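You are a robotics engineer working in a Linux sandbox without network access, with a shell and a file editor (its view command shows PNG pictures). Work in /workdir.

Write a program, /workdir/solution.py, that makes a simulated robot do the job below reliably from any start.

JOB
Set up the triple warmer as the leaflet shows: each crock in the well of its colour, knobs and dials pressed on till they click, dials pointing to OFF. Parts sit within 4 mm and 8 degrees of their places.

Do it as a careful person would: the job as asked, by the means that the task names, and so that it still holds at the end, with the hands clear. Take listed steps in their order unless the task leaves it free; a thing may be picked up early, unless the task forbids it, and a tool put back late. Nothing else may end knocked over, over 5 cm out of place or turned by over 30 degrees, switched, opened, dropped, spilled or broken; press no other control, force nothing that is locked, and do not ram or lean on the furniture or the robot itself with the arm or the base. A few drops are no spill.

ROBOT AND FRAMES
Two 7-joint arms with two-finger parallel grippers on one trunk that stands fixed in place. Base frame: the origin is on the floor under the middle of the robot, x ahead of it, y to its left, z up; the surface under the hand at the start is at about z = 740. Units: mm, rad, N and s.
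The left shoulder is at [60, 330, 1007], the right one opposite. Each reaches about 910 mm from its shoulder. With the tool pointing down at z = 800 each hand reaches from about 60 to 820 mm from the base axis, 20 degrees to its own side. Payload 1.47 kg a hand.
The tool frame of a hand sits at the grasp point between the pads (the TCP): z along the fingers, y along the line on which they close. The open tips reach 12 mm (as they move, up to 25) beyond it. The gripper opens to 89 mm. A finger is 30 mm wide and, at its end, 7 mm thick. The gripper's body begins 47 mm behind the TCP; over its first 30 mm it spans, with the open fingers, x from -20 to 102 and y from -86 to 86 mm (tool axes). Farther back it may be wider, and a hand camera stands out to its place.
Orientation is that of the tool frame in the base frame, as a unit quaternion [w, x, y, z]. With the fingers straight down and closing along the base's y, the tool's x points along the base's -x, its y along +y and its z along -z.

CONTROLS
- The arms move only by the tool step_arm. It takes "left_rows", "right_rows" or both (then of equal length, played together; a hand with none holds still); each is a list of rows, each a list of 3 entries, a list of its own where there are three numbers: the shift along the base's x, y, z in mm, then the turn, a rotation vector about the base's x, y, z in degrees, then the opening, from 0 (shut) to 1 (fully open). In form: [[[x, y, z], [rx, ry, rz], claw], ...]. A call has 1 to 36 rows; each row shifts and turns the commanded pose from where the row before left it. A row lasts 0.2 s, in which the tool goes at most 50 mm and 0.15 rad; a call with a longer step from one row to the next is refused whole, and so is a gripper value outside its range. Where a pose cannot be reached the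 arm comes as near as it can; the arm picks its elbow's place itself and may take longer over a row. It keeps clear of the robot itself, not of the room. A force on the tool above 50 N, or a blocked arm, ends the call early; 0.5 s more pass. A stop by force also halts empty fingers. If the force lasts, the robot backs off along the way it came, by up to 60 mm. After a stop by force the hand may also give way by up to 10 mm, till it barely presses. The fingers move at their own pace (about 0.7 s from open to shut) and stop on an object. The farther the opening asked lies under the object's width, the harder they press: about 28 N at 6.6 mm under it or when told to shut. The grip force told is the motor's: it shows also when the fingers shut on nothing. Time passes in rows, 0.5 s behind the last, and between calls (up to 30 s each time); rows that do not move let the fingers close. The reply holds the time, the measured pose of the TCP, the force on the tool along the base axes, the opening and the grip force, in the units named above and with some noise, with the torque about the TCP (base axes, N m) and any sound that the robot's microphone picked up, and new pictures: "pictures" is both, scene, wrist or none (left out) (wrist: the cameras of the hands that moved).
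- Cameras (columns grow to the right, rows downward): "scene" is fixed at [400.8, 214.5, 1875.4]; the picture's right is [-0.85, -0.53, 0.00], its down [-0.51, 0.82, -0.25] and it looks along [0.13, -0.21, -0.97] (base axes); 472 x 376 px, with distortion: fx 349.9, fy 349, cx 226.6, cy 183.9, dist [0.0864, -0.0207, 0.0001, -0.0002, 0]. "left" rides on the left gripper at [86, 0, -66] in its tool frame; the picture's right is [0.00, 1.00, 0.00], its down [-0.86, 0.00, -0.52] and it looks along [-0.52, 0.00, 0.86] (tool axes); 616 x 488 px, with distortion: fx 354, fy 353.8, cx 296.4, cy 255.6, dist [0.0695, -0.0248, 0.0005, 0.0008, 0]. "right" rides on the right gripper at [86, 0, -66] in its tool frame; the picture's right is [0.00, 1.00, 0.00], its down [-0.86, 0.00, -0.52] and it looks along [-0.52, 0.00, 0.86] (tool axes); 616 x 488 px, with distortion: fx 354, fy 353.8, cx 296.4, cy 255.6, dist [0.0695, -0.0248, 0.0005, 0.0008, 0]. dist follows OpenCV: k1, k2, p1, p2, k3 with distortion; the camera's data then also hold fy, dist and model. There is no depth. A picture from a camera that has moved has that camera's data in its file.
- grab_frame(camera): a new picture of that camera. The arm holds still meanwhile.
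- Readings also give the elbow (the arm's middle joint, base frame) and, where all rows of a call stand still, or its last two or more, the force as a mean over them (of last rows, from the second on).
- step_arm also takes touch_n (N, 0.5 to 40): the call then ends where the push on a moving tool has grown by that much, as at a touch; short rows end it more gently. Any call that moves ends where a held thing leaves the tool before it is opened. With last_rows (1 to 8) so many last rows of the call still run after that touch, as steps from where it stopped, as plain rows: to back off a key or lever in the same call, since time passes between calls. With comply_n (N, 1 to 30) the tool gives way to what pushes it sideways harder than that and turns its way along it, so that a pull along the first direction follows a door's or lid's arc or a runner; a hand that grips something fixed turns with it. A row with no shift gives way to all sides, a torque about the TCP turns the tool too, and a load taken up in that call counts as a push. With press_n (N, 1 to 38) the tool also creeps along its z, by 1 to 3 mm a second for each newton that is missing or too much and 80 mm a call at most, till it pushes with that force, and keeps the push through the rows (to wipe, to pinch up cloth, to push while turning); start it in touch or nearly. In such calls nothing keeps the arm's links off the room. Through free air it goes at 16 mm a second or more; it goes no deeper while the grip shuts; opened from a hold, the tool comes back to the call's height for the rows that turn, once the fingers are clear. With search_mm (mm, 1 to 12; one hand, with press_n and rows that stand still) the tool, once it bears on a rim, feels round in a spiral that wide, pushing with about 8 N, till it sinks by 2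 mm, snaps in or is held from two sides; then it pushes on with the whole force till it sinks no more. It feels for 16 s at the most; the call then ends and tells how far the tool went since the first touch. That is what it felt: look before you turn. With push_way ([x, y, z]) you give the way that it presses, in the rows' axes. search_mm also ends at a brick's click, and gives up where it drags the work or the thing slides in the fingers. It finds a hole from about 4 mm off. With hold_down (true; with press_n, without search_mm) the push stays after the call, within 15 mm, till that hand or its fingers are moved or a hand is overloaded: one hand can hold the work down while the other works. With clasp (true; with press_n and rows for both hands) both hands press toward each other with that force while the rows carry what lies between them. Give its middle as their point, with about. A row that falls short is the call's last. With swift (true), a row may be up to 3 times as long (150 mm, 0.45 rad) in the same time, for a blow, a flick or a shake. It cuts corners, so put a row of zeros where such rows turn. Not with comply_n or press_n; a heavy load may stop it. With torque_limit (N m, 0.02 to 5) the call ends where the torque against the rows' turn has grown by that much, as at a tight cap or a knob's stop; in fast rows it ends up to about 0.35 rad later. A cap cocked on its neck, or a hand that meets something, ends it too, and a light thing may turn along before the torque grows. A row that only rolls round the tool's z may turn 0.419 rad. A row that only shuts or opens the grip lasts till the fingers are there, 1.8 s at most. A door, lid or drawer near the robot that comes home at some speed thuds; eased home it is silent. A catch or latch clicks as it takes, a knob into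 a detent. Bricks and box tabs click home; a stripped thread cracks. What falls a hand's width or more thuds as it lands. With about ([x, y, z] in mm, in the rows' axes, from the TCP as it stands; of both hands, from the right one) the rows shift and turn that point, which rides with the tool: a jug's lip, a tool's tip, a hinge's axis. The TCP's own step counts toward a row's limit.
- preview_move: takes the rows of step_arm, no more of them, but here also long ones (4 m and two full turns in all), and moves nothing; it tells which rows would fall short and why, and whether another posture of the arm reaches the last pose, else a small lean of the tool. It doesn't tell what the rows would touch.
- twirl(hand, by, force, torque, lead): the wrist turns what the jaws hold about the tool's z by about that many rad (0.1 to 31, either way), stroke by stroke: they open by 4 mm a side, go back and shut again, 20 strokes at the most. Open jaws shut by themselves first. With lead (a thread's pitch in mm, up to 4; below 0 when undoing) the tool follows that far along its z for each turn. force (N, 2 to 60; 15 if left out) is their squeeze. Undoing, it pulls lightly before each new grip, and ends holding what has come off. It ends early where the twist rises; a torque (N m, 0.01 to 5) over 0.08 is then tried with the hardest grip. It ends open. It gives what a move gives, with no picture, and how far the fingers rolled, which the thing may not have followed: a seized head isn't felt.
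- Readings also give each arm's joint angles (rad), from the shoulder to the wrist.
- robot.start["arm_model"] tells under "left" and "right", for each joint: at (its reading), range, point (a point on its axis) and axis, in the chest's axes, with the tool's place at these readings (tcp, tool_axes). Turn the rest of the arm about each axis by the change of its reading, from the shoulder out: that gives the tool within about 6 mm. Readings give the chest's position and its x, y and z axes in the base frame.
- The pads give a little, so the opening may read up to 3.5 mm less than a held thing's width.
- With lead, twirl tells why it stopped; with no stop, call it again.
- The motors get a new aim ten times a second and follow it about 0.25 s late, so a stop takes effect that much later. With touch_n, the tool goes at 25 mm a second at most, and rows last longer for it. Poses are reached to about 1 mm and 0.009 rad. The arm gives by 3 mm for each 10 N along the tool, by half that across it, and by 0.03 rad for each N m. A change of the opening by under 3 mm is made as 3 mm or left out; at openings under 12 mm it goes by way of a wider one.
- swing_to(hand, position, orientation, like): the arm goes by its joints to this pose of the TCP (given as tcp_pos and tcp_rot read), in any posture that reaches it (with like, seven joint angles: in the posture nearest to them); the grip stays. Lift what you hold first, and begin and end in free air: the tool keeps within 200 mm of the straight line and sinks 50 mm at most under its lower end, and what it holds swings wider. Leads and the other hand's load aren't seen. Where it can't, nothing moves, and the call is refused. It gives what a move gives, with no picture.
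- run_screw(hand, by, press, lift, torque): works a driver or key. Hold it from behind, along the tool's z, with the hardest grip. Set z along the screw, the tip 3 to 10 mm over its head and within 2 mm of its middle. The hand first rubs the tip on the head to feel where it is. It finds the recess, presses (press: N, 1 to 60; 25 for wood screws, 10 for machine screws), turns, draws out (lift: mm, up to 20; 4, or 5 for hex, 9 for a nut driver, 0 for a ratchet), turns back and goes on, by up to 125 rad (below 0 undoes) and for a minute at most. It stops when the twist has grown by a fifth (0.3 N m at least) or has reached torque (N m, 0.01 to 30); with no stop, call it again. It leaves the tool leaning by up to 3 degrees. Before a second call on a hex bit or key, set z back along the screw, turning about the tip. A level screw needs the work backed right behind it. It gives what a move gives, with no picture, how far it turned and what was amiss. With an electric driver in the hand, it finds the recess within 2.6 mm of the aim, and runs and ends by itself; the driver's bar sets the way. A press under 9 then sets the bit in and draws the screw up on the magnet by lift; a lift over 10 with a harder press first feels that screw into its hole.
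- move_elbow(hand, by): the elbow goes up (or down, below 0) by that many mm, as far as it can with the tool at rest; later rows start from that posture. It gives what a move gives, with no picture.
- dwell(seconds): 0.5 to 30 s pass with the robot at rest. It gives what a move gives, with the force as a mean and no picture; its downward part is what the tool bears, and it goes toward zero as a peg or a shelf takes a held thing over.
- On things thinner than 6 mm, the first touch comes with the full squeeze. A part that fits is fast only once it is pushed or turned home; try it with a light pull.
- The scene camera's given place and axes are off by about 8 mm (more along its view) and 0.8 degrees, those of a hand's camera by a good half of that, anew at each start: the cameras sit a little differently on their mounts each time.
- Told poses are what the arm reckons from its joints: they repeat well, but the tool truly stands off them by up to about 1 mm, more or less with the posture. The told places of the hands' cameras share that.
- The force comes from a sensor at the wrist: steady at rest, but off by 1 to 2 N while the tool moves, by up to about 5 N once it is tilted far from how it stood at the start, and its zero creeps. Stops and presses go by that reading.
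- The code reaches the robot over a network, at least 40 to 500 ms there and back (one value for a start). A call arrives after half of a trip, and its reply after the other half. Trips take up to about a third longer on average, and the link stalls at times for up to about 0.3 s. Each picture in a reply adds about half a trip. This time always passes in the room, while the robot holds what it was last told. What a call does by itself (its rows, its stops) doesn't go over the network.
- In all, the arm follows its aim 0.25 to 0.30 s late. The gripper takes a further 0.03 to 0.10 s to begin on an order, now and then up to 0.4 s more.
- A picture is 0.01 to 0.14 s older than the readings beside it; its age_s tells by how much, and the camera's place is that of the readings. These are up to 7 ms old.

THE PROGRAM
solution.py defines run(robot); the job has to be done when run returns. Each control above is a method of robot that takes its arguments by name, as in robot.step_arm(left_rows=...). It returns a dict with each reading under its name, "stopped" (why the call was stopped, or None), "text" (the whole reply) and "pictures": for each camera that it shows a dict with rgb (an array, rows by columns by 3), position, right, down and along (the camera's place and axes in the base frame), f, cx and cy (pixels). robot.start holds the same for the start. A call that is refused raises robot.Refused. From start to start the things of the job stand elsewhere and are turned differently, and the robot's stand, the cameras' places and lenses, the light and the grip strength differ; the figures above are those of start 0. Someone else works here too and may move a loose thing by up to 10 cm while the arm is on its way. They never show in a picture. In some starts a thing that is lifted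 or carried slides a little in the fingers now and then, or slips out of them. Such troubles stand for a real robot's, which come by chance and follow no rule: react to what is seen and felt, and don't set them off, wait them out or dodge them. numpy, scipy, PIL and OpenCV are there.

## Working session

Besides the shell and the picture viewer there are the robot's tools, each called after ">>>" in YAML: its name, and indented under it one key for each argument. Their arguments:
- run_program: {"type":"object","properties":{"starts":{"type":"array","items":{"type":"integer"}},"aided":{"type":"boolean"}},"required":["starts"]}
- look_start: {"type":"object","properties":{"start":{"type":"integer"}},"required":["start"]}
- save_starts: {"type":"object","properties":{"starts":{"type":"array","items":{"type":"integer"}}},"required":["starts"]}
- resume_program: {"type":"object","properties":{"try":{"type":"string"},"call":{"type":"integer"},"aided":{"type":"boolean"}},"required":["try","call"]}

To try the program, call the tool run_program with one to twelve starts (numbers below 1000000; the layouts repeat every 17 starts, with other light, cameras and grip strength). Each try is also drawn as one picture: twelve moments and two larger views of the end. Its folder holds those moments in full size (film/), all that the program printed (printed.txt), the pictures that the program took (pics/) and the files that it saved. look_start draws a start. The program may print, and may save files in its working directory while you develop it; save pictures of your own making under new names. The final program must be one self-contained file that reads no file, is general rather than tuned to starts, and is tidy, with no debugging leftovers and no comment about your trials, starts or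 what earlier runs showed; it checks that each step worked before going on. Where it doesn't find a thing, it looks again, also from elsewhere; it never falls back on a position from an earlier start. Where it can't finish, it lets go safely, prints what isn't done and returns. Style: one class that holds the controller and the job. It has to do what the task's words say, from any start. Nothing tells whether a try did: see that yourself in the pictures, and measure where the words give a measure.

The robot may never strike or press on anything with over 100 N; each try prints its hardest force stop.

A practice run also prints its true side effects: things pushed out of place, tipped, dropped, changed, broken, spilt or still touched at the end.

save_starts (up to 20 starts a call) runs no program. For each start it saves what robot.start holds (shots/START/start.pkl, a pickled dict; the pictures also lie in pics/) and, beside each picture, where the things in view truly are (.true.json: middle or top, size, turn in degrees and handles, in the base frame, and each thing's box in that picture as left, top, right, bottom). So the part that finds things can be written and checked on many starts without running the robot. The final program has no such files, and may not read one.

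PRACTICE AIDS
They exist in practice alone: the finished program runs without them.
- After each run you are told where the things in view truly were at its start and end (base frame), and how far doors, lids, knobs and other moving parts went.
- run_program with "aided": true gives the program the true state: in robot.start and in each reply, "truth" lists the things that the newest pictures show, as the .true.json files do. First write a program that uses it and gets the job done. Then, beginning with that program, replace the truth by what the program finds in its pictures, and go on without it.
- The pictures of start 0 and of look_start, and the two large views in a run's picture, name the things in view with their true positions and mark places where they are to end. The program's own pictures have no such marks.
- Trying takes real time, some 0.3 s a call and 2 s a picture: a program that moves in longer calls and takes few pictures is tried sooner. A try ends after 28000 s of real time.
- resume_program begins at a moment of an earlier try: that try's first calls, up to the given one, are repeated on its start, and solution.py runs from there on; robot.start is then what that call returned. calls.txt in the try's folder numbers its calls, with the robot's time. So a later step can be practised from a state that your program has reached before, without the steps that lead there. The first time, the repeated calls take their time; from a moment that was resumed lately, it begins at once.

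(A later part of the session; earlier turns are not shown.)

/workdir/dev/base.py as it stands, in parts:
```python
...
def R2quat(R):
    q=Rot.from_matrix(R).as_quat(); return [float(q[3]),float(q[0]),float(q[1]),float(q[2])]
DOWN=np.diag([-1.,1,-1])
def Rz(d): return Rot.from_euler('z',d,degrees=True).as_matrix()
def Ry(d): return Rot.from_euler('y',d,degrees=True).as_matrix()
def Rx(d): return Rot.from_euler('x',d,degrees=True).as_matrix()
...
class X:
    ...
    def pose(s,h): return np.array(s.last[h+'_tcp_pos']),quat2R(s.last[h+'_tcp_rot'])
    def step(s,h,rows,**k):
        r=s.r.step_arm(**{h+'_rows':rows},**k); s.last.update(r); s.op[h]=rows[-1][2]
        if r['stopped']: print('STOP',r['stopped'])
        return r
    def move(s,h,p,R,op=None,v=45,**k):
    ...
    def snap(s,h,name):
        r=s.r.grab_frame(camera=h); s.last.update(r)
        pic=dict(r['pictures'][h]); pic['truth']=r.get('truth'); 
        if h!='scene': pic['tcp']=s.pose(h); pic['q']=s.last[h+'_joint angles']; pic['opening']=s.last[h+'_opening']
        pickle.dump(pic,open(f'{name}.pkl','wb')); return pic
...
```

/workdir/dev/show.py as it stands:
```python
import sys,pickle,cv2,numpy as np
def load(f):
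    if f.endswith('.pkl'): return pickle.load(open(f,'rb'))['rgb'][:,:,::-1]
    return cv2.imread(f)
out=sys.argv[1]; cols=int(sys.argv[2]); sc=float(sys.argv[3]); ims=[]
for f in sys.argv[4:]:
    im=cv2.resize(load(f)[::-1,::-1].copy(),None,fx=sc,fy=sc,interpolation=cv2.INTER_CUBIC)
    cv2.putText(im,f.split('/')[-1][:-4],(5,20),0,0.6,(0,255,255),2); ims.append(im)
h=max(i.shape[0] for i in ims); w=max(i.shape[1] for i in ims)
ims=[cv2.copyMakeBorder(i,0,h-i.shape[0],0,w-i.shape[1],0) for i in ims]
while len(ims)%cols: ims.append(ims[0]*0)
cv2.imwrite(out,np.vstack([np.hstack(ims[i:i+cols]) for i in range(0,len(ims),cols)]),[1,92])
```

```bash
cd /workdir; R=runs/004_start3; ls $R/film; python3 - <<'E'
import cv2,glob,numpy as np,pickle
R='runs/004_start3'
f=sorted(glob.glob(R+'/film/*'))
ims=[cv2.imread(x) for x in f[-4:]]
cv2.imwrite('dev/c.jpg',np.vstack([np.hstack(ims[:2]),np.hstack(ims[2:])]))
for n in ['dial_top','dial_30','dial_50','crock_top','crock_30','crock_50','crockt_top','crockt_30','crockt_50']:
    p=pickle.load(open(f'{R}/{n}.pkl','rb')); print(n,p['tcp'][0],p['q'])
E
python3 dev/show.py dev/a.jpg 3 1 $R/{lid,knob,knobup}_{top,30,55}.pkl;  python3 dev/show.py dev/b.jpg 3 1 $R/cup_{top,40}.pkl $R/rest_{30,side}.pkl $R/shaft_{0,45}.pkl $R/slot_top.pkl $R/dial_30.pkl $R/crock_50.pkl
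```

```text
00_0s.png
01_6s.png
02_12s.png
03_24s.png
04_31s.png
05_37s.png
06_44s.png
07_51s.png
08_57s.png
09_67s.png
10_74s.png
11_75s.png
dial_top [507.4 363.3 883.6] [2.112, -0.541, -2.019, 1.887, -0.45, 1.379, -2.848]
dial_30 [521.1 373.5 828.1] [1.929, -0.452, -1.984, 2.218, -0.581, 0.82, -2.813]
dial_50 [447.9 372.7 860.4] [0.878, -0.499, -1.136, 2.726, -0.935, 0.44, -2.606]
crock_top [531.3 308.2 918.9] [2.096, -0.569, -1.852, 1.859, -0.49, 1.367, -2.719]
crock_30 [546.2 249.2 924.8] [2.117, -0.508, -1.785, 1.95, -0.52, 1.175, -2.594]
crock_50 [458.1 233.6 943.1] [1.211, -0.607, -0.888, 2.557, -0.84, 0.815, -2.257]
crockt_top [373.3 374.6 904.6] [1.396, -0.529, -1.377, 2.26, -0.443, 1.487, -2.831]
crockt_30 [369.9 374.1 906.4] [1.3, -0.494, -1.295, 2.299, -0.421, 1.449, -2.862]
crockt_50 [355.1 373.5 907.8] [1.107, -0.536, -1.115, 2.396, -0.438, 1.403, -2.855]
```

View /workdir/dev/c.jpg

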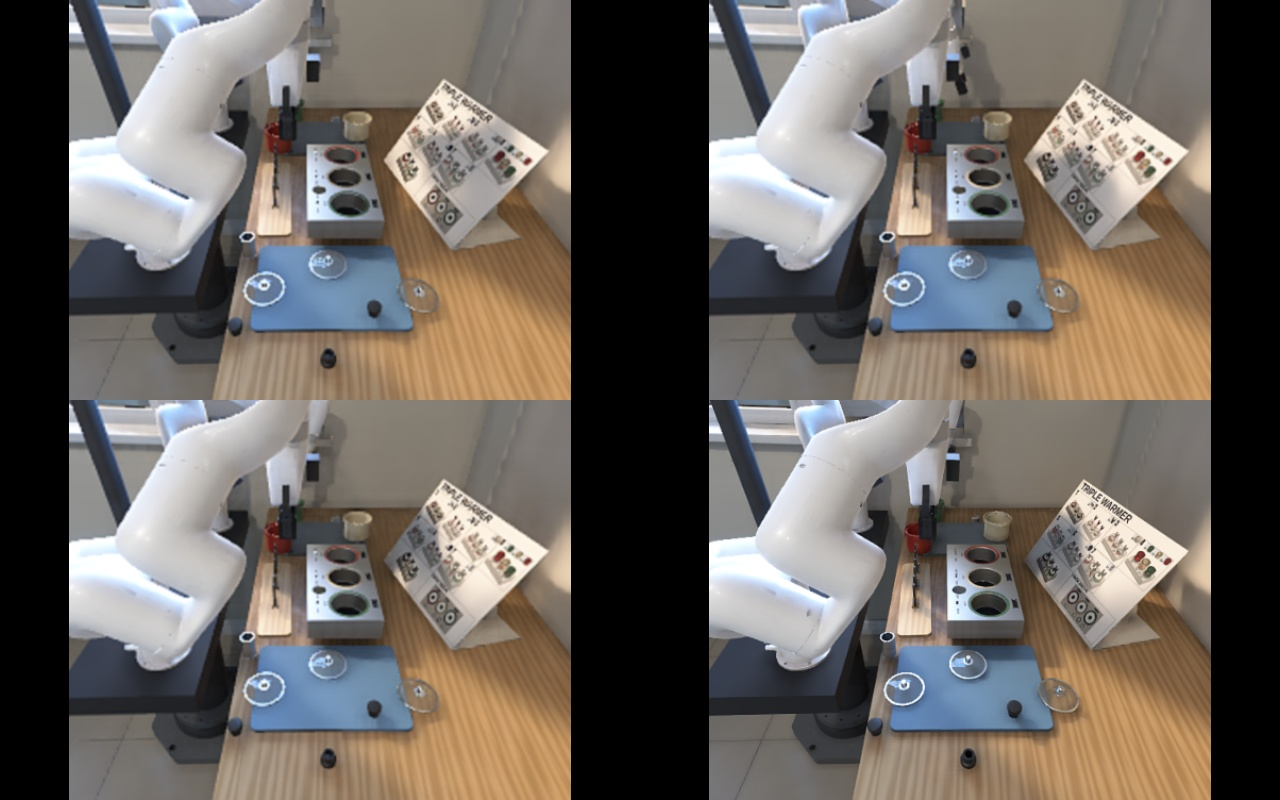

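View /workdir/dev/a.jpg

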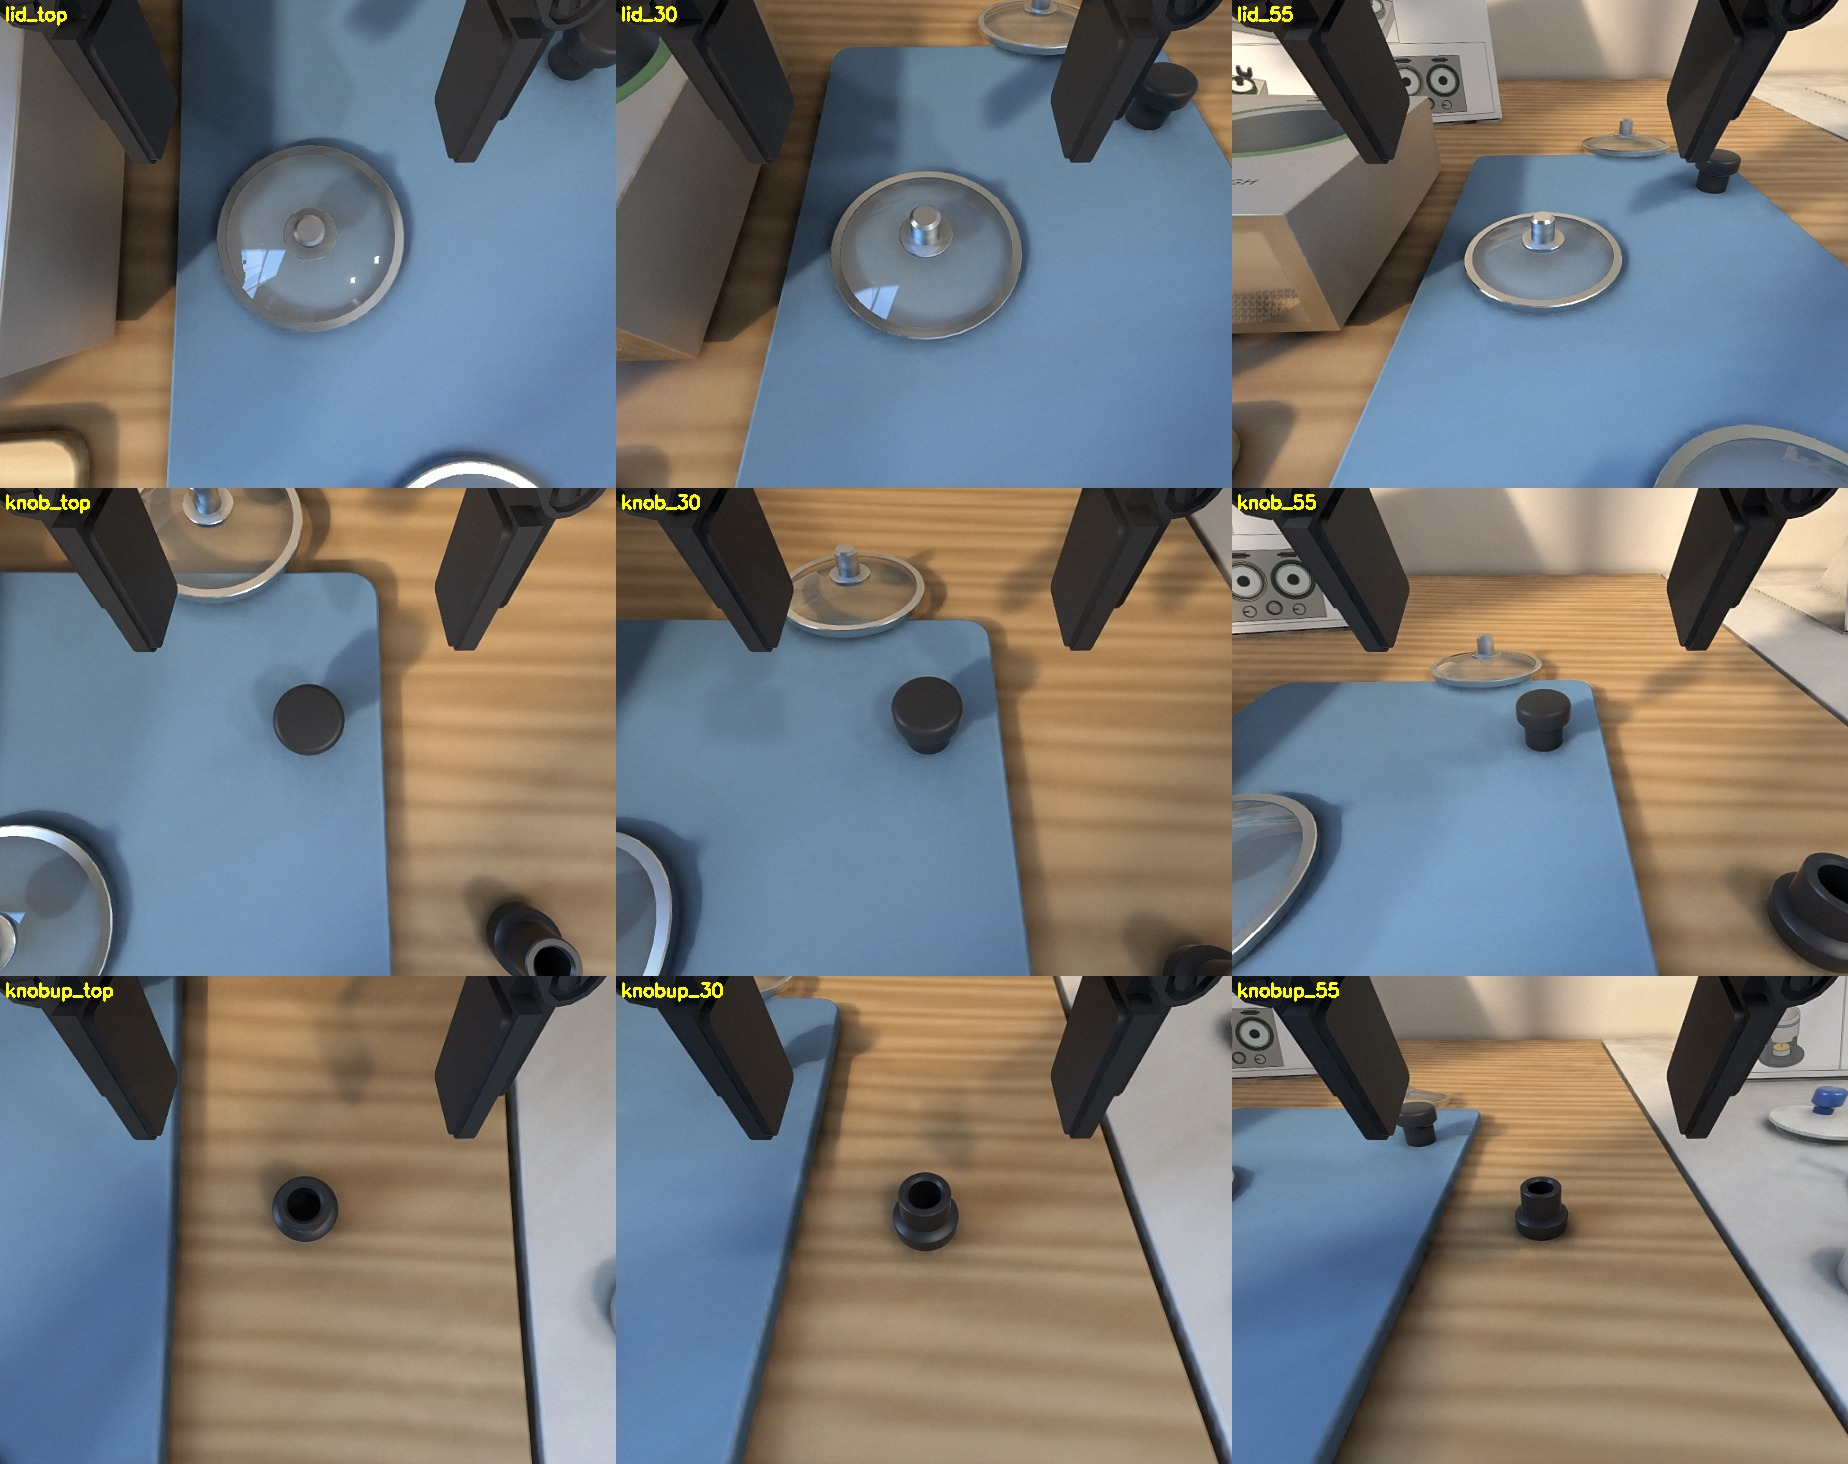

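View /workdir/dev/b.jpg

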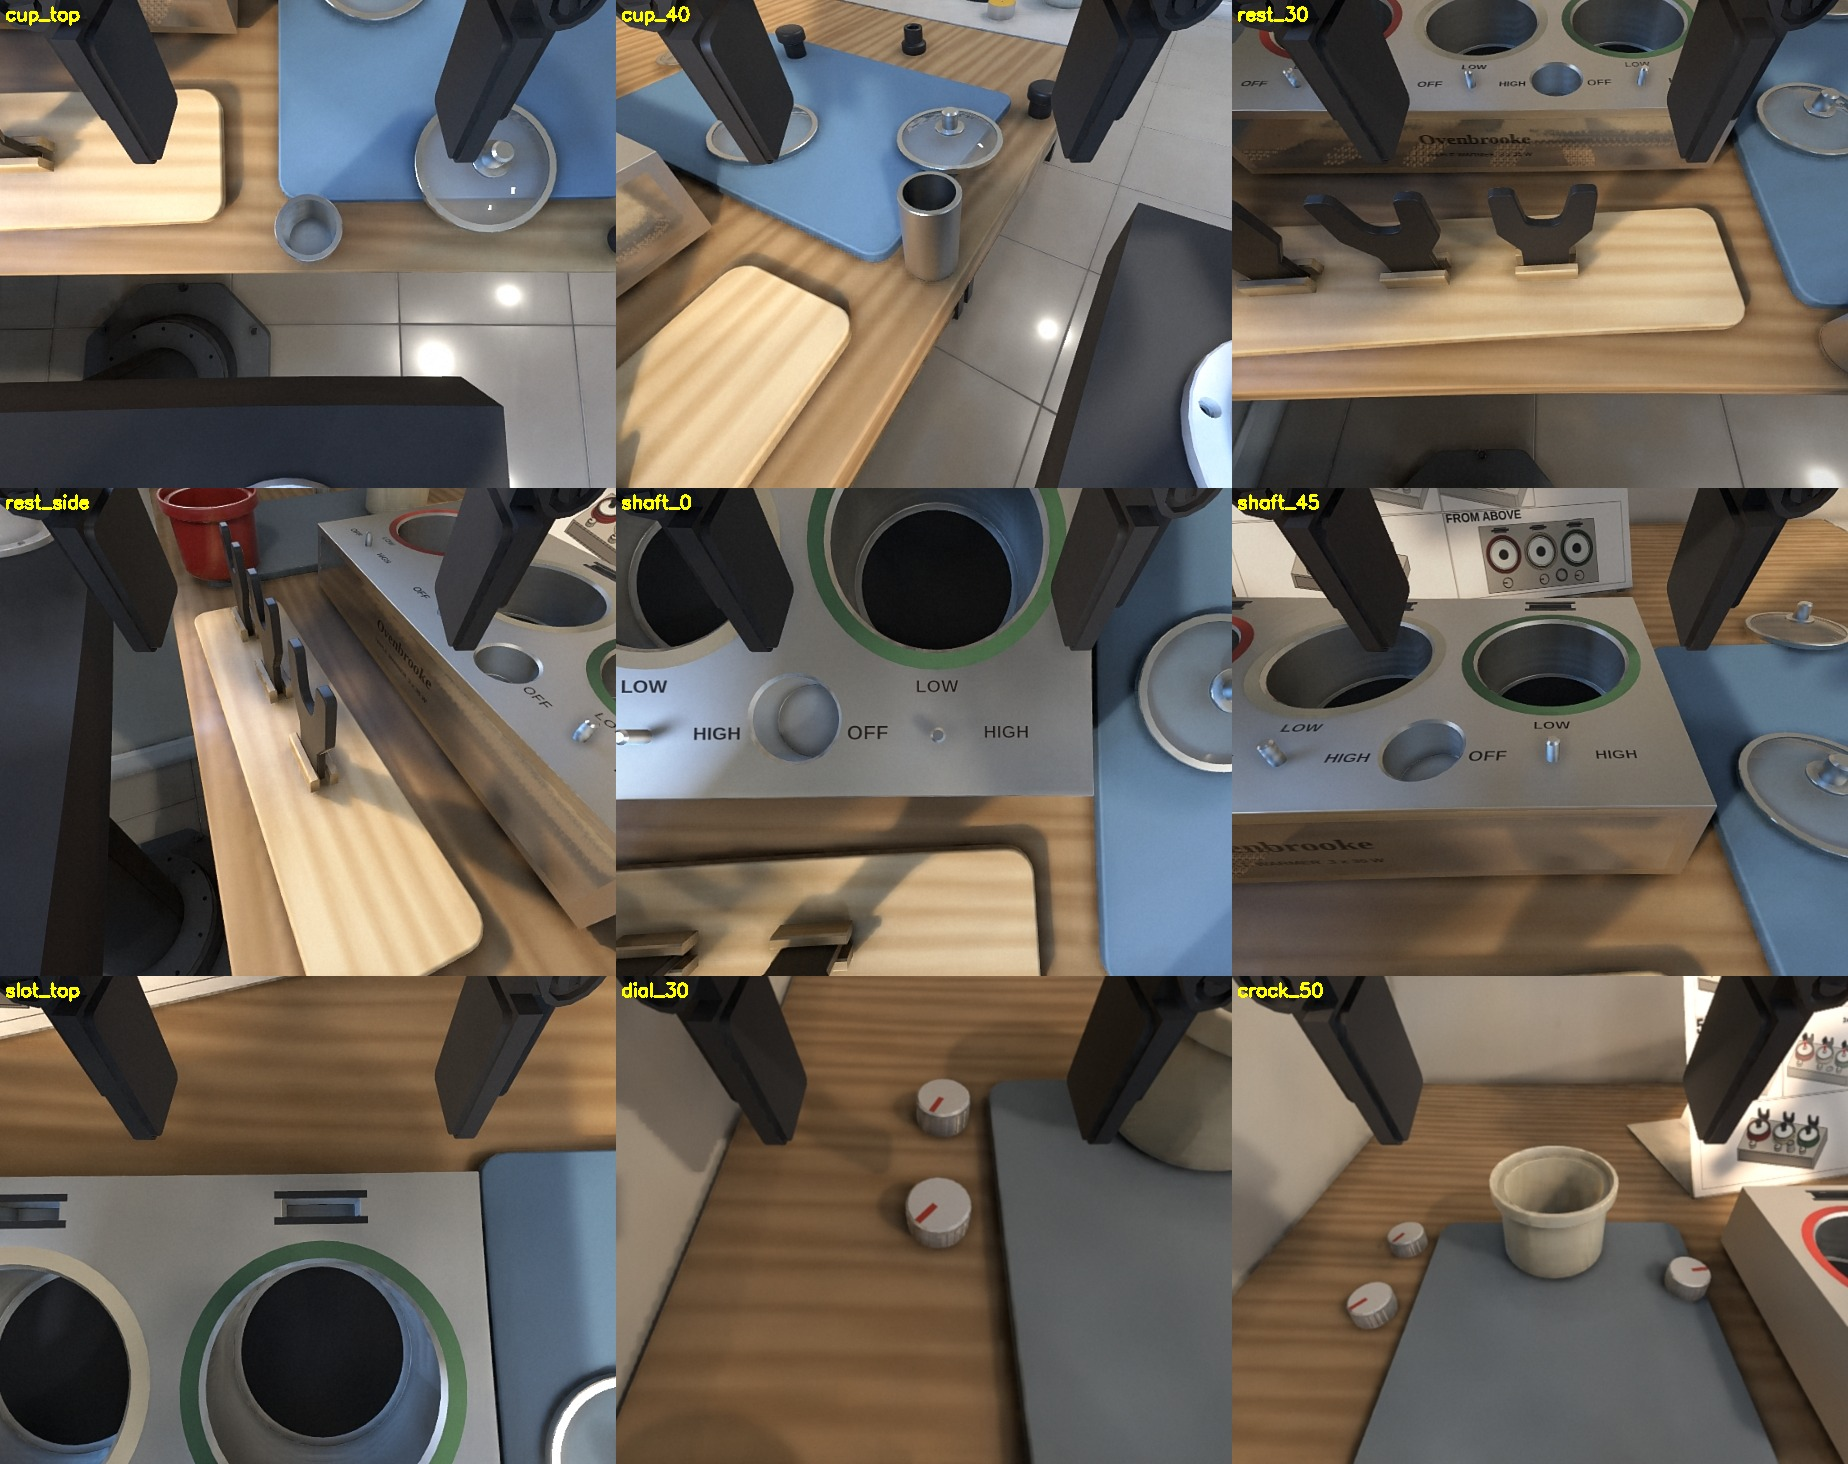

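```bash
cd /workdir; cat > dev/kin.py <<'E'
import pickle,numpy as np
from scipy.spatial.transform import Rotation as Rot
np.set_printoptions(precision=3,suppress=True,linewidth=160)
def fk(m,q):
    R=np.eye(3);t=np.zeros(3);P=[];A=[]
    for p,a,d in zip(np.array(m['point']),np.array(m['axis']),np.array(q)-m['at']):
        a=a/np.linalg.norm(a)
        P.append(R@p+t);A.append(R@a)
        r=Rot.from_rotvec(a*d).as_matrix(); t=t+R@(p-r@p); R=R@r
    return R@m['tcp']+t+[0,0,1007],R@np.array(m['tool_axes']).T,np.array(P)+[0,0,1007],np.array(A)
if __name__=='__main__':
  for s in (3,1):
    d=pickle.load(open(f'shots/{s}/start.pkl','rb'))
    for h in ('left','right'):
        m=d['arm_model'][h]; p,R,P,A=fk(m,np.zeros(7)); print(h,p,R.tolist() and R.round(3).tolist(),'\n',np.c_[P,A])
  d=pickle.load(open(f'shots/3/start.pkl','rb'))
  for n in ['dial_top','dial_30','dial_50','crock_top','crock_30','crock_50','crockt_top','crockt_30','crockt_50']:
    p=pickle.load(open(f'runs/004_start3/{n}.pkl','rb')); t,R,P,A=fk(d['arm_model']['left'],p['q']); print(n,t-p['tcp'][0],P[2],P[3],P[4])
E
python3 dev/kin.py
```

```text
left [ -41.106  329.942 1889.426] [[-1.0, -0.0, -0.0], [0.0, -1.0, 0.0], [-0.0, 0.0, 1.0]] 
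 [[  60.     330.    1007.       0.       0.      -1.   ]
 [  60.     330.    1007.       0.       1.       0.   ]
 [  60.016  329.977 1299.992    0.      -0.      -1.   ]
 [ 112.46   329.988 1300.036    0.       1.      -0.   ]
 [  34.903  329.969 1642.585    0.       0.      -1.   ]
 [  34.903  329.969 1642.585    0.       1.       0.   ]
 [ -41.096  329.987 1739.626    0.      -0.      -1.   ]]
right [ -41.068 -330.071 1889.145] [[-1.0, -0.0, 0.0], [0.0, -1.0, 0.0], [0.0, 0.0, 1.0]] 
 [[  60.    -330.    1007.       0.       0.       1.   ]
 [  60.    -330.    1007.       0.       1.       0.   ]
 [  60.012 -330.06  1299.995    0.      -0.       1.   ]
 [ 112.479 -330.033 1299.942    0.       1.      -0.   ]
 [  34.988 -330.036 1642.401    0.       0.       1.   ]
 [  34.988 -330.036 1642.401    0.       1.      -0.   ]
 [ -41.018 -330.079 1739.345    0.       0.       1.   ]]
left [ -41.009  330.037 1889.426] [[-1.0, -0.0, 0.0], [0.0, -1.0, -0.0], [0.0, -0.0, 1.0]] 
 [[  60.     330.    1007.       0.       0.      -1.   ]
 [  60.     330.    1007.       0.       1.       0.   ]
 [  60.009  329.955 1299.973   -0.      -0.      -1.   ]
 [ 112.477  330.017 1299.984    0.       1.      -0.   ]
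 [  34.93   329.995 1642.572   -0.      -0.      -1.   ]
 [  34.93   329.995 1642.572    0.       1.      -0.   ]
 [ -40.997  330.055 1739.626   -0.       0.      -1.   ]]
right [ -40.935 -329.879 1889.189] [[-1.0, -0.0, -0.0], [0.0, -1.0, 0.0], [-0.0, 0.0, 1.0]] 
 [[  60.    -330.    1007.       0.       0.       1.   ]
 [  60.    -330.    1007.       0.       1.       0.   ]
 [  59.945 -330.    1299.998    0.      -0.       1.   ]
 [ 112.533 -329.981 1299.949    0.       1.      -0.   ]
 [  35.003 -329.996 1642.426    0.       0.       1.   ]
 [  35.003 -329.996 1642.426    0.       1.      -0.   ]
 [ -40.962 -329.913 1739.389   -0.       0.       1.   ]]
dial_top [-0.023  0.245 -0.446] [ 137.719  459.317 1258.159] [ 188.272  451.69  1246.478] [ 516.562  386.088 1140.284]
dial_30 [ 0.308 -0.438  0.149] [ 104.85   449.836 1270.575] [ 156.477  450.762 1261.403] [ 449.32   396.991 1075.108]
dial_50 [-0.043 -0.579  0.047] [ -29.549  437.87  1264.273] [  19.424  453.347 1274.872] [ 301.094  411.041 1069.38 ]
crock_top [-0.63   1.256 -0.276] [ 139.136  466.577 1253.837] [ 188.887  451.948 1246.017] [ 515.036  343.202 1174.211]
crock_30 [-0.498  0.019 -0.347] [ 134.017  451.776 1263.   ] [ 182.876  433.504 1257.602] [ 492.134  289.621 1173.863]
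crock_50 [-0.062 -0.343 -0.052] [   1.157  486.408 1247.662] [  48.803  475.325 1266.563] [ 328.056  291.817 1158.409]
crockt_top [0.628 0.183 0.393] [  34.279  475.596 1259.952] [  86.47   475.987 1265.074] [ 412.502  399.546 1159.173]
crockt_30 [-0.164  0.03  -0.201] [  22.833  463.844 1264.97 ] [  74.815  465.253 1271.769] [ 400.971  395.548 1161.687]
crockt_50 [-0.221 -0.643 -0.036] [  -6.938  463.808 1258.91 ] [  44.047  467.15  1270.727] [ 370.869  394.428 1164.645]
```

```bash
cd /workdir; cat >> dev/base.py <<'E'
def _rod(a,t):
    K=np.array([[0,-a[2],a[1]],[a[2],0,-a[0]],[-a[1],a[0],0]])
    return np.eye(3)+np.sin(t)*K+(1-np.cos(t))*K@K
def fk(m,q):
    R=np.eye(3);t=np.zeros(3);P=[];A=[]
    for p,a,d in zip(np.array(m['point']),np.array(m['axis']),np.array(q)-m['at']):
        a=a/np.linalg.norm(a)
        P.append(R@p+t);A.append(R@a)
        r=_rod(a,d); t=t+R@(p-r@p); R=R@r
    return R@m['tcp']+t+[0,0,1007],R@np.array(m['tool_axes']).T,np.array(P)+[0,0,1007],np.array(A)
def ik(m,h,p,R):
    sg=-1 if h=='left' else 1
    sh=np.array([60,-sg*330,1007.]); w=np.array(p)-R[:,2]*247-sh; az=np.arctan2(w[1],w[0])
    yaw=np.arctan2(-R[0,1],R[1,1])+np.pi
    q=np.array([sg*az,0.2,0,1.5,0,1.4,-sg*((yaw-az+np.pi)%(2*np.pi)-np.pi)])
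    for i in range(100):
        t,Q,P,A=fk(m,q); e=np.r_[(p-t)/300,Rot.from_matrix(R@Q.T).as_rotvec()]
        if np.linalg.norm(e)<1e-4: return q
        J=np.r_[np.cross(A,t-P).T/300,A.T]; J[:,2]=0
        d=J.T@np.linalg.solve(J@J.T+1e-3*np.eye(6),e); q=q+d*min(1,.3/abs(d).max())
    return None
def swing(s,h,p,R):
    q=ik(s.r.start['arm_model'][h],h,np.array(p,float),R)
    try: r=s.r.swing_to(hand=h,position=[float(v) for v in p],orientation=R2quat(R),like=q.tolist())
    except s.r.Refused as e: print('REFUSED',e); return
    s.last.update(r); print('swing',h,p,q.round(2),r[h+'_joint angles'],r['stopped'],r['time_s'],np.round(s.pose(h)[0]-p,1)); return r
X.swing=swing
FAR=Rz(180)@DOWN
E
cat > dev/e3.py <<'E'
def run(robot):
    x=X(robot)
    print(x.swing('right',[450,-250,1000],FAR)['text'])
    x.swing('left',[450,150,1050],Rz(-90)@Ry(-55)@DOWN)
    for k,(yaw,op) in enumerate([(0,1),(90,1),(90,.5),(90,0),(-90,.5)]):
        x.move('right',[450,-200,960],Rz(yaw)@FAR,op=op); x.step('right',[[[0,0,0],[0,0,0],op]]*5)
        x.snap('left',f'grip{k}'); x.snap('right',f'gripr{k}')
    x.move('right',[450,-330,1000],FAR,op=1)
    x.swing('left',[400,200,1100],Rz(90)@Ry(-40)@DOWN); x.snap('left','wall0')
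    x.swing('left',[250,200,1100],Rz(90)@Ry(-55)@DOWN); x.snap('left','wall1')
    x.swing('left',[450,300,1000],FAR)
    log=[]
    for p,R in [([650,300,900],FAR),([500,0,900],FAR),([350,100,900],Rz(60)@FAR),([600,400,950],Rz(-60)@FAR),([750,100,950],Ry(-30)@FAR),([450,300,1000],Rx(30)@FAR),([450,300,1000],Rz(150)@FAR),([450,300,1000],FAR)]:
        q0=x.last['left_joint angles']; a=x.pose('left')
        x.move('left',p,R); log.append((a,q0,x.pose('left'),x.last['left_joint angles'])); print(x.last['left_joint angles'],x.last['left_elbow'])
    pickle.dump(log,open('log.pkl','wb'))
    print(robot.preview_move(left_rows=[[[500,0,0],[0,0,0],1]]))
    for i in range(4):
        x.step('left',[[[0,0,0],[0,0,0],1]]); print(x.last['left_tcp_pos'],x.last['left_joint angles'],x.last['time_s'])
    for i in range(4):
        x.step('left',[[[40,0,0],[0,0,0],1]]); print(x.last['left_tcp_pos'],x.last['time_s'])
    for i in range(3):
        r=robot.dwell(seconds=.5); print(r['left_tcp_pos'],r['time_s'])
    print(r['text'])
E
cat dev/base.py dev/e3.py > solution.py
```

```text
(no output)
```

>>> run_program:
  starts: [1]

```text
start 1: the program ran to its end; ended at 75 s after 48 calls; force stops 0; side effects: none; picture: runs/005_start1/film.png
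truly, at the start (base frame, mm): triple warmer middle [505.0, -8.0, 780.0], turned -90.0 degrees; small red crock middle [454.0, 270.0, 787.0], turned -91.0 degrees; small lid middle [395.0, -455.0, 763.0], turned -44.0 degrees; lid rest middle [335.0, 117.0, 792.0], turned -90.0 degrees; small cream crock middle [601.0, 409.0, 787.0], turned -170.0 degrees; small lid middle [491.0, -277.0, 764.0], turned -85.0 degrees; lid rest middle [335.0, 32.0, 792.0], turned -90.0 degrees; small green crock middle [317.0, 351.0, 787.0], turned 26.0 degrees; small lid middle [606.0, -387.0, 764.0], turned -113.0 degrees; lid rest middle [335.0, -53.0, 792.0], turned -90.0 degrees; spoon cup middle [368.0, -132.0, 781.0], turned 38.0 degrees; lid knob middle [378.0, -298.0, 763.0], turned 71.0 degrees; grey dial middle [310.0, 240.0, 759.0], turned -62.0 degrees; lid knob middle [555.0, -482.0, 753.0], turned 146.0 degrees; grey dial middle [381.0, 472.0, 749.0], turned 144.0 degrees; lid knob middle [380.0, -246.0, 763.0], turned -40.0 degrees
truly, at the end (base frame, mm): triple warmer middle [505.0, -8.0, 780.0], turned -90.0 degrees; small red crock middle [454.0, 270.0, 787.0], turned -91.0 degrees; small lid middle [395.0, -455.0, 763.0], turned -44.0 degrees; lid rest middle [335.0, 117.0, 792.0], turned -90.0 degrees; small cream crock middle [601.0, 409.0, 787.0], turned -170.0 degrees; small lid middle [491.0, -277.0, 764.0], turned -85.0 degrees; lid rest middle [335.0, 32.0, 792.0], turned -90.0 degrees; small green crock middle [317.0, 351.0, 787.0], turned 26.0 degrees; small lid middle [606.0, -387.0, 764.0], turned -113.0 degrees; lid rest middle [335.0, -53.0, 792.0], turned -90.0 degrees; spoon cup middle [368.0, -132.0, 781.0], turned 38.0 degrees; lid knob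 middle [378.0, -298.0, 763.0], turned 71.0 degrees; grey dial middle [310.0, 240.0, 759.0], turned -62.0 degrees; grey dial middle [381.0, 472.0, 749.0], turned 144.0 degrees; lid knob middle [380.0, -246.0, 763.0], turned -40.0 degrees; grey dial middle [541.0, 293.0, 759.0], turned 11.0 degrees
 950] err [ 1.3  0.3 -0.6] [-0.24  0.27 -0.  ] F [-0.5, 0.0, 0.0] t 49.9
[0.154, 0.283, -0.321, 1.749, 0.101, 1.131, -1.246] [191.1, 327.0, 1273.9]
move left [750 100 950] err [-0.5 -1.6  0.9] [ 0.14 -0.02 -0.08] F [-0.4, -0.6, -0.2] t 52.5
[0.702, 0.628, -0.445, 1.473, 0.105, 0.599, 0.323] [235.8, 211.1, 1216.1]
move left [ 450  300 1000] err [-0.3  1.5  0.7] [-0.09 -0.42  0.24] F [0.0, 0.2, -0.2] t 55.0
[1.045, -0.222, -0.634, 2.164, -0.607, 1.433, 0.614] [74.9, 365.1, 1302.1]
move left [ 450  300 1000] err [-0.9 -0.3 -0.1] [-0.58  0.04 -0.13] F [-0.4, -0.1, 0.2] t 59.4
[0.71, -0.342, -0.567, 2.234, -0.183, 1.206, 2.852] [34.9, 388.1, 1298.1]
move left [ 450  300 1000] err [ 0.  -1.   0.1] [-0.34  0.11 -0.23] F [-0.2, -0.1, 0.0] t 63.8
[1.237, -0.562, -0.967, 2.213, -0.464, 1.3, 0.478] [57.9, 468.0, 1270.8]
{'stopped': None, 'text': 'left hand would fall short: row 1 (row 1: joint 1 at its end (1 is at the shoulder); short by 212.0 mm and 0.0 rad; no clear posture reaches the last pose from here)', 'left hand would fall short': 'row 1 (row 1: joint 1 at its end (1 is at the shoulder); short by 212.0 mm and 0.0 rad; no clear posture reaches the last pose from here)', 'pictures': {}}
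[449.8, 299.4, 1000.4] [1.236, -0.562, -0.965, 2.213, -0.464, 1.3, 0.48] 64.7
[449.8, 299.4, 1000.4] [1.236, -0.562, -0.965, 2.213, -0.464, 1.3, 0.48] 65.5
[449.8, 299.4, 1000.4] [1.236, -0.562, -0.965, 2.213, -0.464, 1.3, 0.48] 66.3
[449.8, 299.4, 1000.4] [1.236, -0.562, -0.965, 2.213, -0.464, 1.3, 0.48] 67.1
[490.0, 300.0, 1000.0] 68.0
[529.4, 300.7, 999.3] 69.5
[568.8, 300.6, 1000.2] 71.1
[609.0, 300.2, 1000.1] 72.1
[608.6, 300.1, 1000.3] 73.2
[608.6, 300.2, 1000.2] 74.2
[608.6, 300.2, 1000.2] 75.3
time_s: 75.3
left_tcp_pos: [608.6, 300.2, 1000.2]
left_tcp_rot: [0.004, 1.0, -0.001, 0.0]
left_contact_force: [-0.5, 0.0, 0.0]
left_mean force: [-0.41, 0.02, 0.05]
left_torque: [-0.01, -0.08, -0.01]
left_opening: 88.7
left_grip_force: 0.0
left_joint angles: [2.26, -0.508, -1.955, 1.609, -0.473, 1.351, 0.367]
left_elbow: [199.0, 422.0, 1253.1]
right_tcp_pos: [447.6, -199.6, 961.2]
right_tcp_rot: [-0.003, -0.607, 0.795, -0.001]
right_contact_force: [0.2, -0.2, 0.1]
right_mean force: [0.04, -0.14, 0.11]
right_torque: [0.02, 0.03, 0.01]
right_opening: 88.4
right_grip_force: 0.2
right_joint angles: [2.634, -2.012, -0.642, 2.107, -1.562, 2.574, -3.063]
right_elbow: [321.9, -440.0, 920.0]
chest position: [0.1, 0.0, 1007.1]
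chest axes: [[1.0, 0.0, 0.0], [0.0, 1.0, 0.0], [0.0, 0.0, 1.0]]
```

```bash
cd /workdir; R=$(ls -d runs/*|tail -1); cat $R/printed.txt | head -60;  python3 dev/show.py dev/a.jpg 3 1 $R/grip{0,1,2,3,4}.pkl $R/gripr{2,3}.pkl $R/wall{0,1}.pkl
```

```text
swing right [450, -250, 1000] [ 0.2  -0.26  0.    2.22 -0.    1.19  0.2 ] [0.202, -0.258, 0.0, 2.215, 0.002, 1.185, 0.202] None 3.8 [ 0.1 -0.2  0. ]
time_s: 3.8
left_tcp_pos: [413.8, 207.2, 1083.1]
left_tcp_rot: [0.0, 0.0, 1.0, 0.0]
left_contact_force: [-0.2, -0.2, 0.1]
left_torque: [0.03, -0.03, 0.0]
left_opening: 88.7
left_grip_force: 0.0
left_joint angles: [0.653, -0.365, -0.258, 2.058, -0.093, 1.438, -2.717]
left_elbow: [23.1, 375.1, 1298.9]
right_tcp_pos: [450.1, -250.2, 1000.0]
right_tcp_rot: [-0.001, 1.0, -0.001, 0.0]
right_contact_force: [0.0, 0.1, 0.2]
right_torque: [0.0, 0.01, 0.01]
right_opening: 88.7
right_grip_force: 0.2
right_joint angles: [0.202, -0.258, 0.0, 2.215, 0.002, 1.185, 0.202]
right_elbow: [36.0, -335.1, 1303.9]
chest position: [0.1, 0.0, 1007.1]
chest axes: [[1.0, 0.0, 0.0], [0.0, 1.0, 0.0], [0.0, 0.0, 1.0]]
swing left [450, 150, 1050] [-0.02 -0.24  0.    2.29  1.01  1.32  1.16] [0.012, -0.248, -0.024, 2.292, 1.004, 1.307, 1.168] None 8.9 [-0.1  0.4  0.2]
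move right [ 450 -200  960] err [-0.4  0.   0. ] [ 0.    0.   -0.11] F [0.0, -0.2, 0.1] t 9.9
move right [ 450 -200  960] err [0.9 0.6 0. ] [ 0.08 -0.24  0.16] F [-0.2, 0.1, 0.2] t 14.7
move right [ 450 -200  960] err [ 0.  -0.3  0. ] [ 0.24  0.08 -0.16] F [0.0, -0.1, -0.1] t 17.9
move right [ 450 -200  960] err [ 0.2  0.  -0.1] [-0.32  0.    0.16] F [0.0, 0.1, -0.1] t 21.1
move right [ 450 -200  960] err [-1.9  1.2 -0.6] [ -0.08   0.08 -15.85] F [-0.2, 0.1, -0.3] t 28.2
move right [ 450 -330 1000] err [ -2.9 130.6 -39.5] [  -0.4    -0.13 -105.27] F [0.2, 0.2, 0.0] t 31.4
swing left [400, 200, 1100] [ 0.73 -0.09  0.    1.83 -0.52  1.86 -0.87] [0.571, -0.086, 0.15, 1.829, -0.515, 1.861, -0.887] None 34.4 [-0.1 -0.7  0.4]
swing left [250, 200, 1100] [ 1.1  -0.24  0.    2.07 -0.47  2.17 -0.56] [1.063, -0.246, 0.038, 2.07, -0.464, 2.169, -0.567] None 35.9 [-0.9 -0.1  0.1]
swing left [450, 300, 1000] [ 0.08 -0.28  0.    2.24 -0.    1.19  0.08] [0.087, -0.281, -0.007, 2.234, -0.003, 1.19, 0.082] None 38.0 [ 0.4 -0.2  0.1]
move left [650 300 900] err [-0.5  0.3  1.2] [ 0.23 -0.   -0.11] F [-0.2, 0.1, 0.1] t 40.4
[0.066, 0.459, -0.017, 1.616, 0.005, 1.065, 0.045] [237.0, 319.1, 1246.0]
move left [500   0 900] err [ 0.8  1.1 -1.8] [-0.11  0.   -0.11] F [-0.3, -0.2, 0.0] t 43.3
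[0.492, 0.333, 0.166, 1.82, -0.063, 0.991, 0.682] [184.0, 254.0, 1266.9]
move left [350 100 900] err [-1.6 -0.8 -0.2] [-0.1  -0.06  0.  ] F [-0.2, -0.2, 0.1] t 46.3
[0.508, -0.251, 0.162, 2.506, 0.054, 0.883, 1.677] [36.1, 333.9, 1304.2]
move left [600 400 950] err [ 1.3  0.3 -0.6] [-0.24  0.27 -0.  ] F [-0.5, 0.0, 0.0] t 49.9
[0.154, 0.283, -0.321, 1.749, 0.101, 1.131, -1.246] [191.1, 327.0, 1273.9]
move left [750 100 950] err [-0.5 -1.6  0.9] [ 0.14 -0.02 -0.08] F [-0.4, -0.6, -0.2] t 52.5
[0.702, 0.628, -0.445, 1.473, 0.105, 0.599, 0.323] [235.8, 211.1, 1216.1]
move left [ 450  300 1000] err [-0.3  1.5  0.7] [-0.09 -0.42  0.24] F [0.0, 0.2, -0.2] t 55.0
[1.045, -0.222, -0.634, 2.164, -0.607, 1.433, 0.614] [74.9, 365.1, 1302.1]
move left [ 450  300 1000] err [-0.9 -0.3 -0.1] [-0.58  0.04 -0.13] F [-0.4, -0.1, 0.2] t 59.4
[0.71, -0.342, -0.567, 2.234, -0.183, 1.206, 2.852] [34.9, 388.1, 1298.1]
move left [ 450  300 1000] err [ 0.  -1.   0.1] [-0.34  0.11 -0.23] F [-0.2, -0.1, 0.0] t 63.8
[1.237, -0.562, -0.967, 2.213, -0.464, 1.3, 0.478] [57.9, 468.0, 1270.8]
{'stopped': None, 'text': 'left hand would fall short: row 1 (row 1: joint 1 at its end (1 is at the shoulder); short by 212.0 mm and 0.0 rad; no clear posture reaches the last pose from here)', 'left hand would fall short': 'row 1 (row 1: joint 1 at its end (1 is at the shoulder); short by 212.0 mm and 0.0 rad; no clear posture reaches the last pose from here)', 'pictures': {}}
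[449.8, 299.4, 1000.4] [1.236, -0.562, -0.965, 2.213, -0.464, 1.3, 0.48] 64.7
[449.8, 299.4, 1000.4] [1.236, -0.562, -0.965, 2.213, -0.464, 1.3, 0.48] 65.5
[449.8, 299.4, 1000.4] [1.236, -0.562, -0.965, 2.213, -0.464, 1.3, 0.48] 66.3
[449.8, 299.4, 1000.4] [1.236, -0.562, -0.965, 2.213, -0.464, 1.3, 0.48] 67.1
[490.0, 300.0, 1000.0] 68.0
[529.4, 300.7, 999.3] 69.5
[568.8, 300.6, 1000.2] 71.1
[609.0, 300.2, 1000.1] 72.1
[608.6, 300.1, 1000.3] 73.2
[608.6, 300.2, 1000.2] 74.2
[608.6, 300.2, 1000.2] 75.3
time_s: 75.3
left_tcp_pos: [608.6, 300.2, 1000.2]
```

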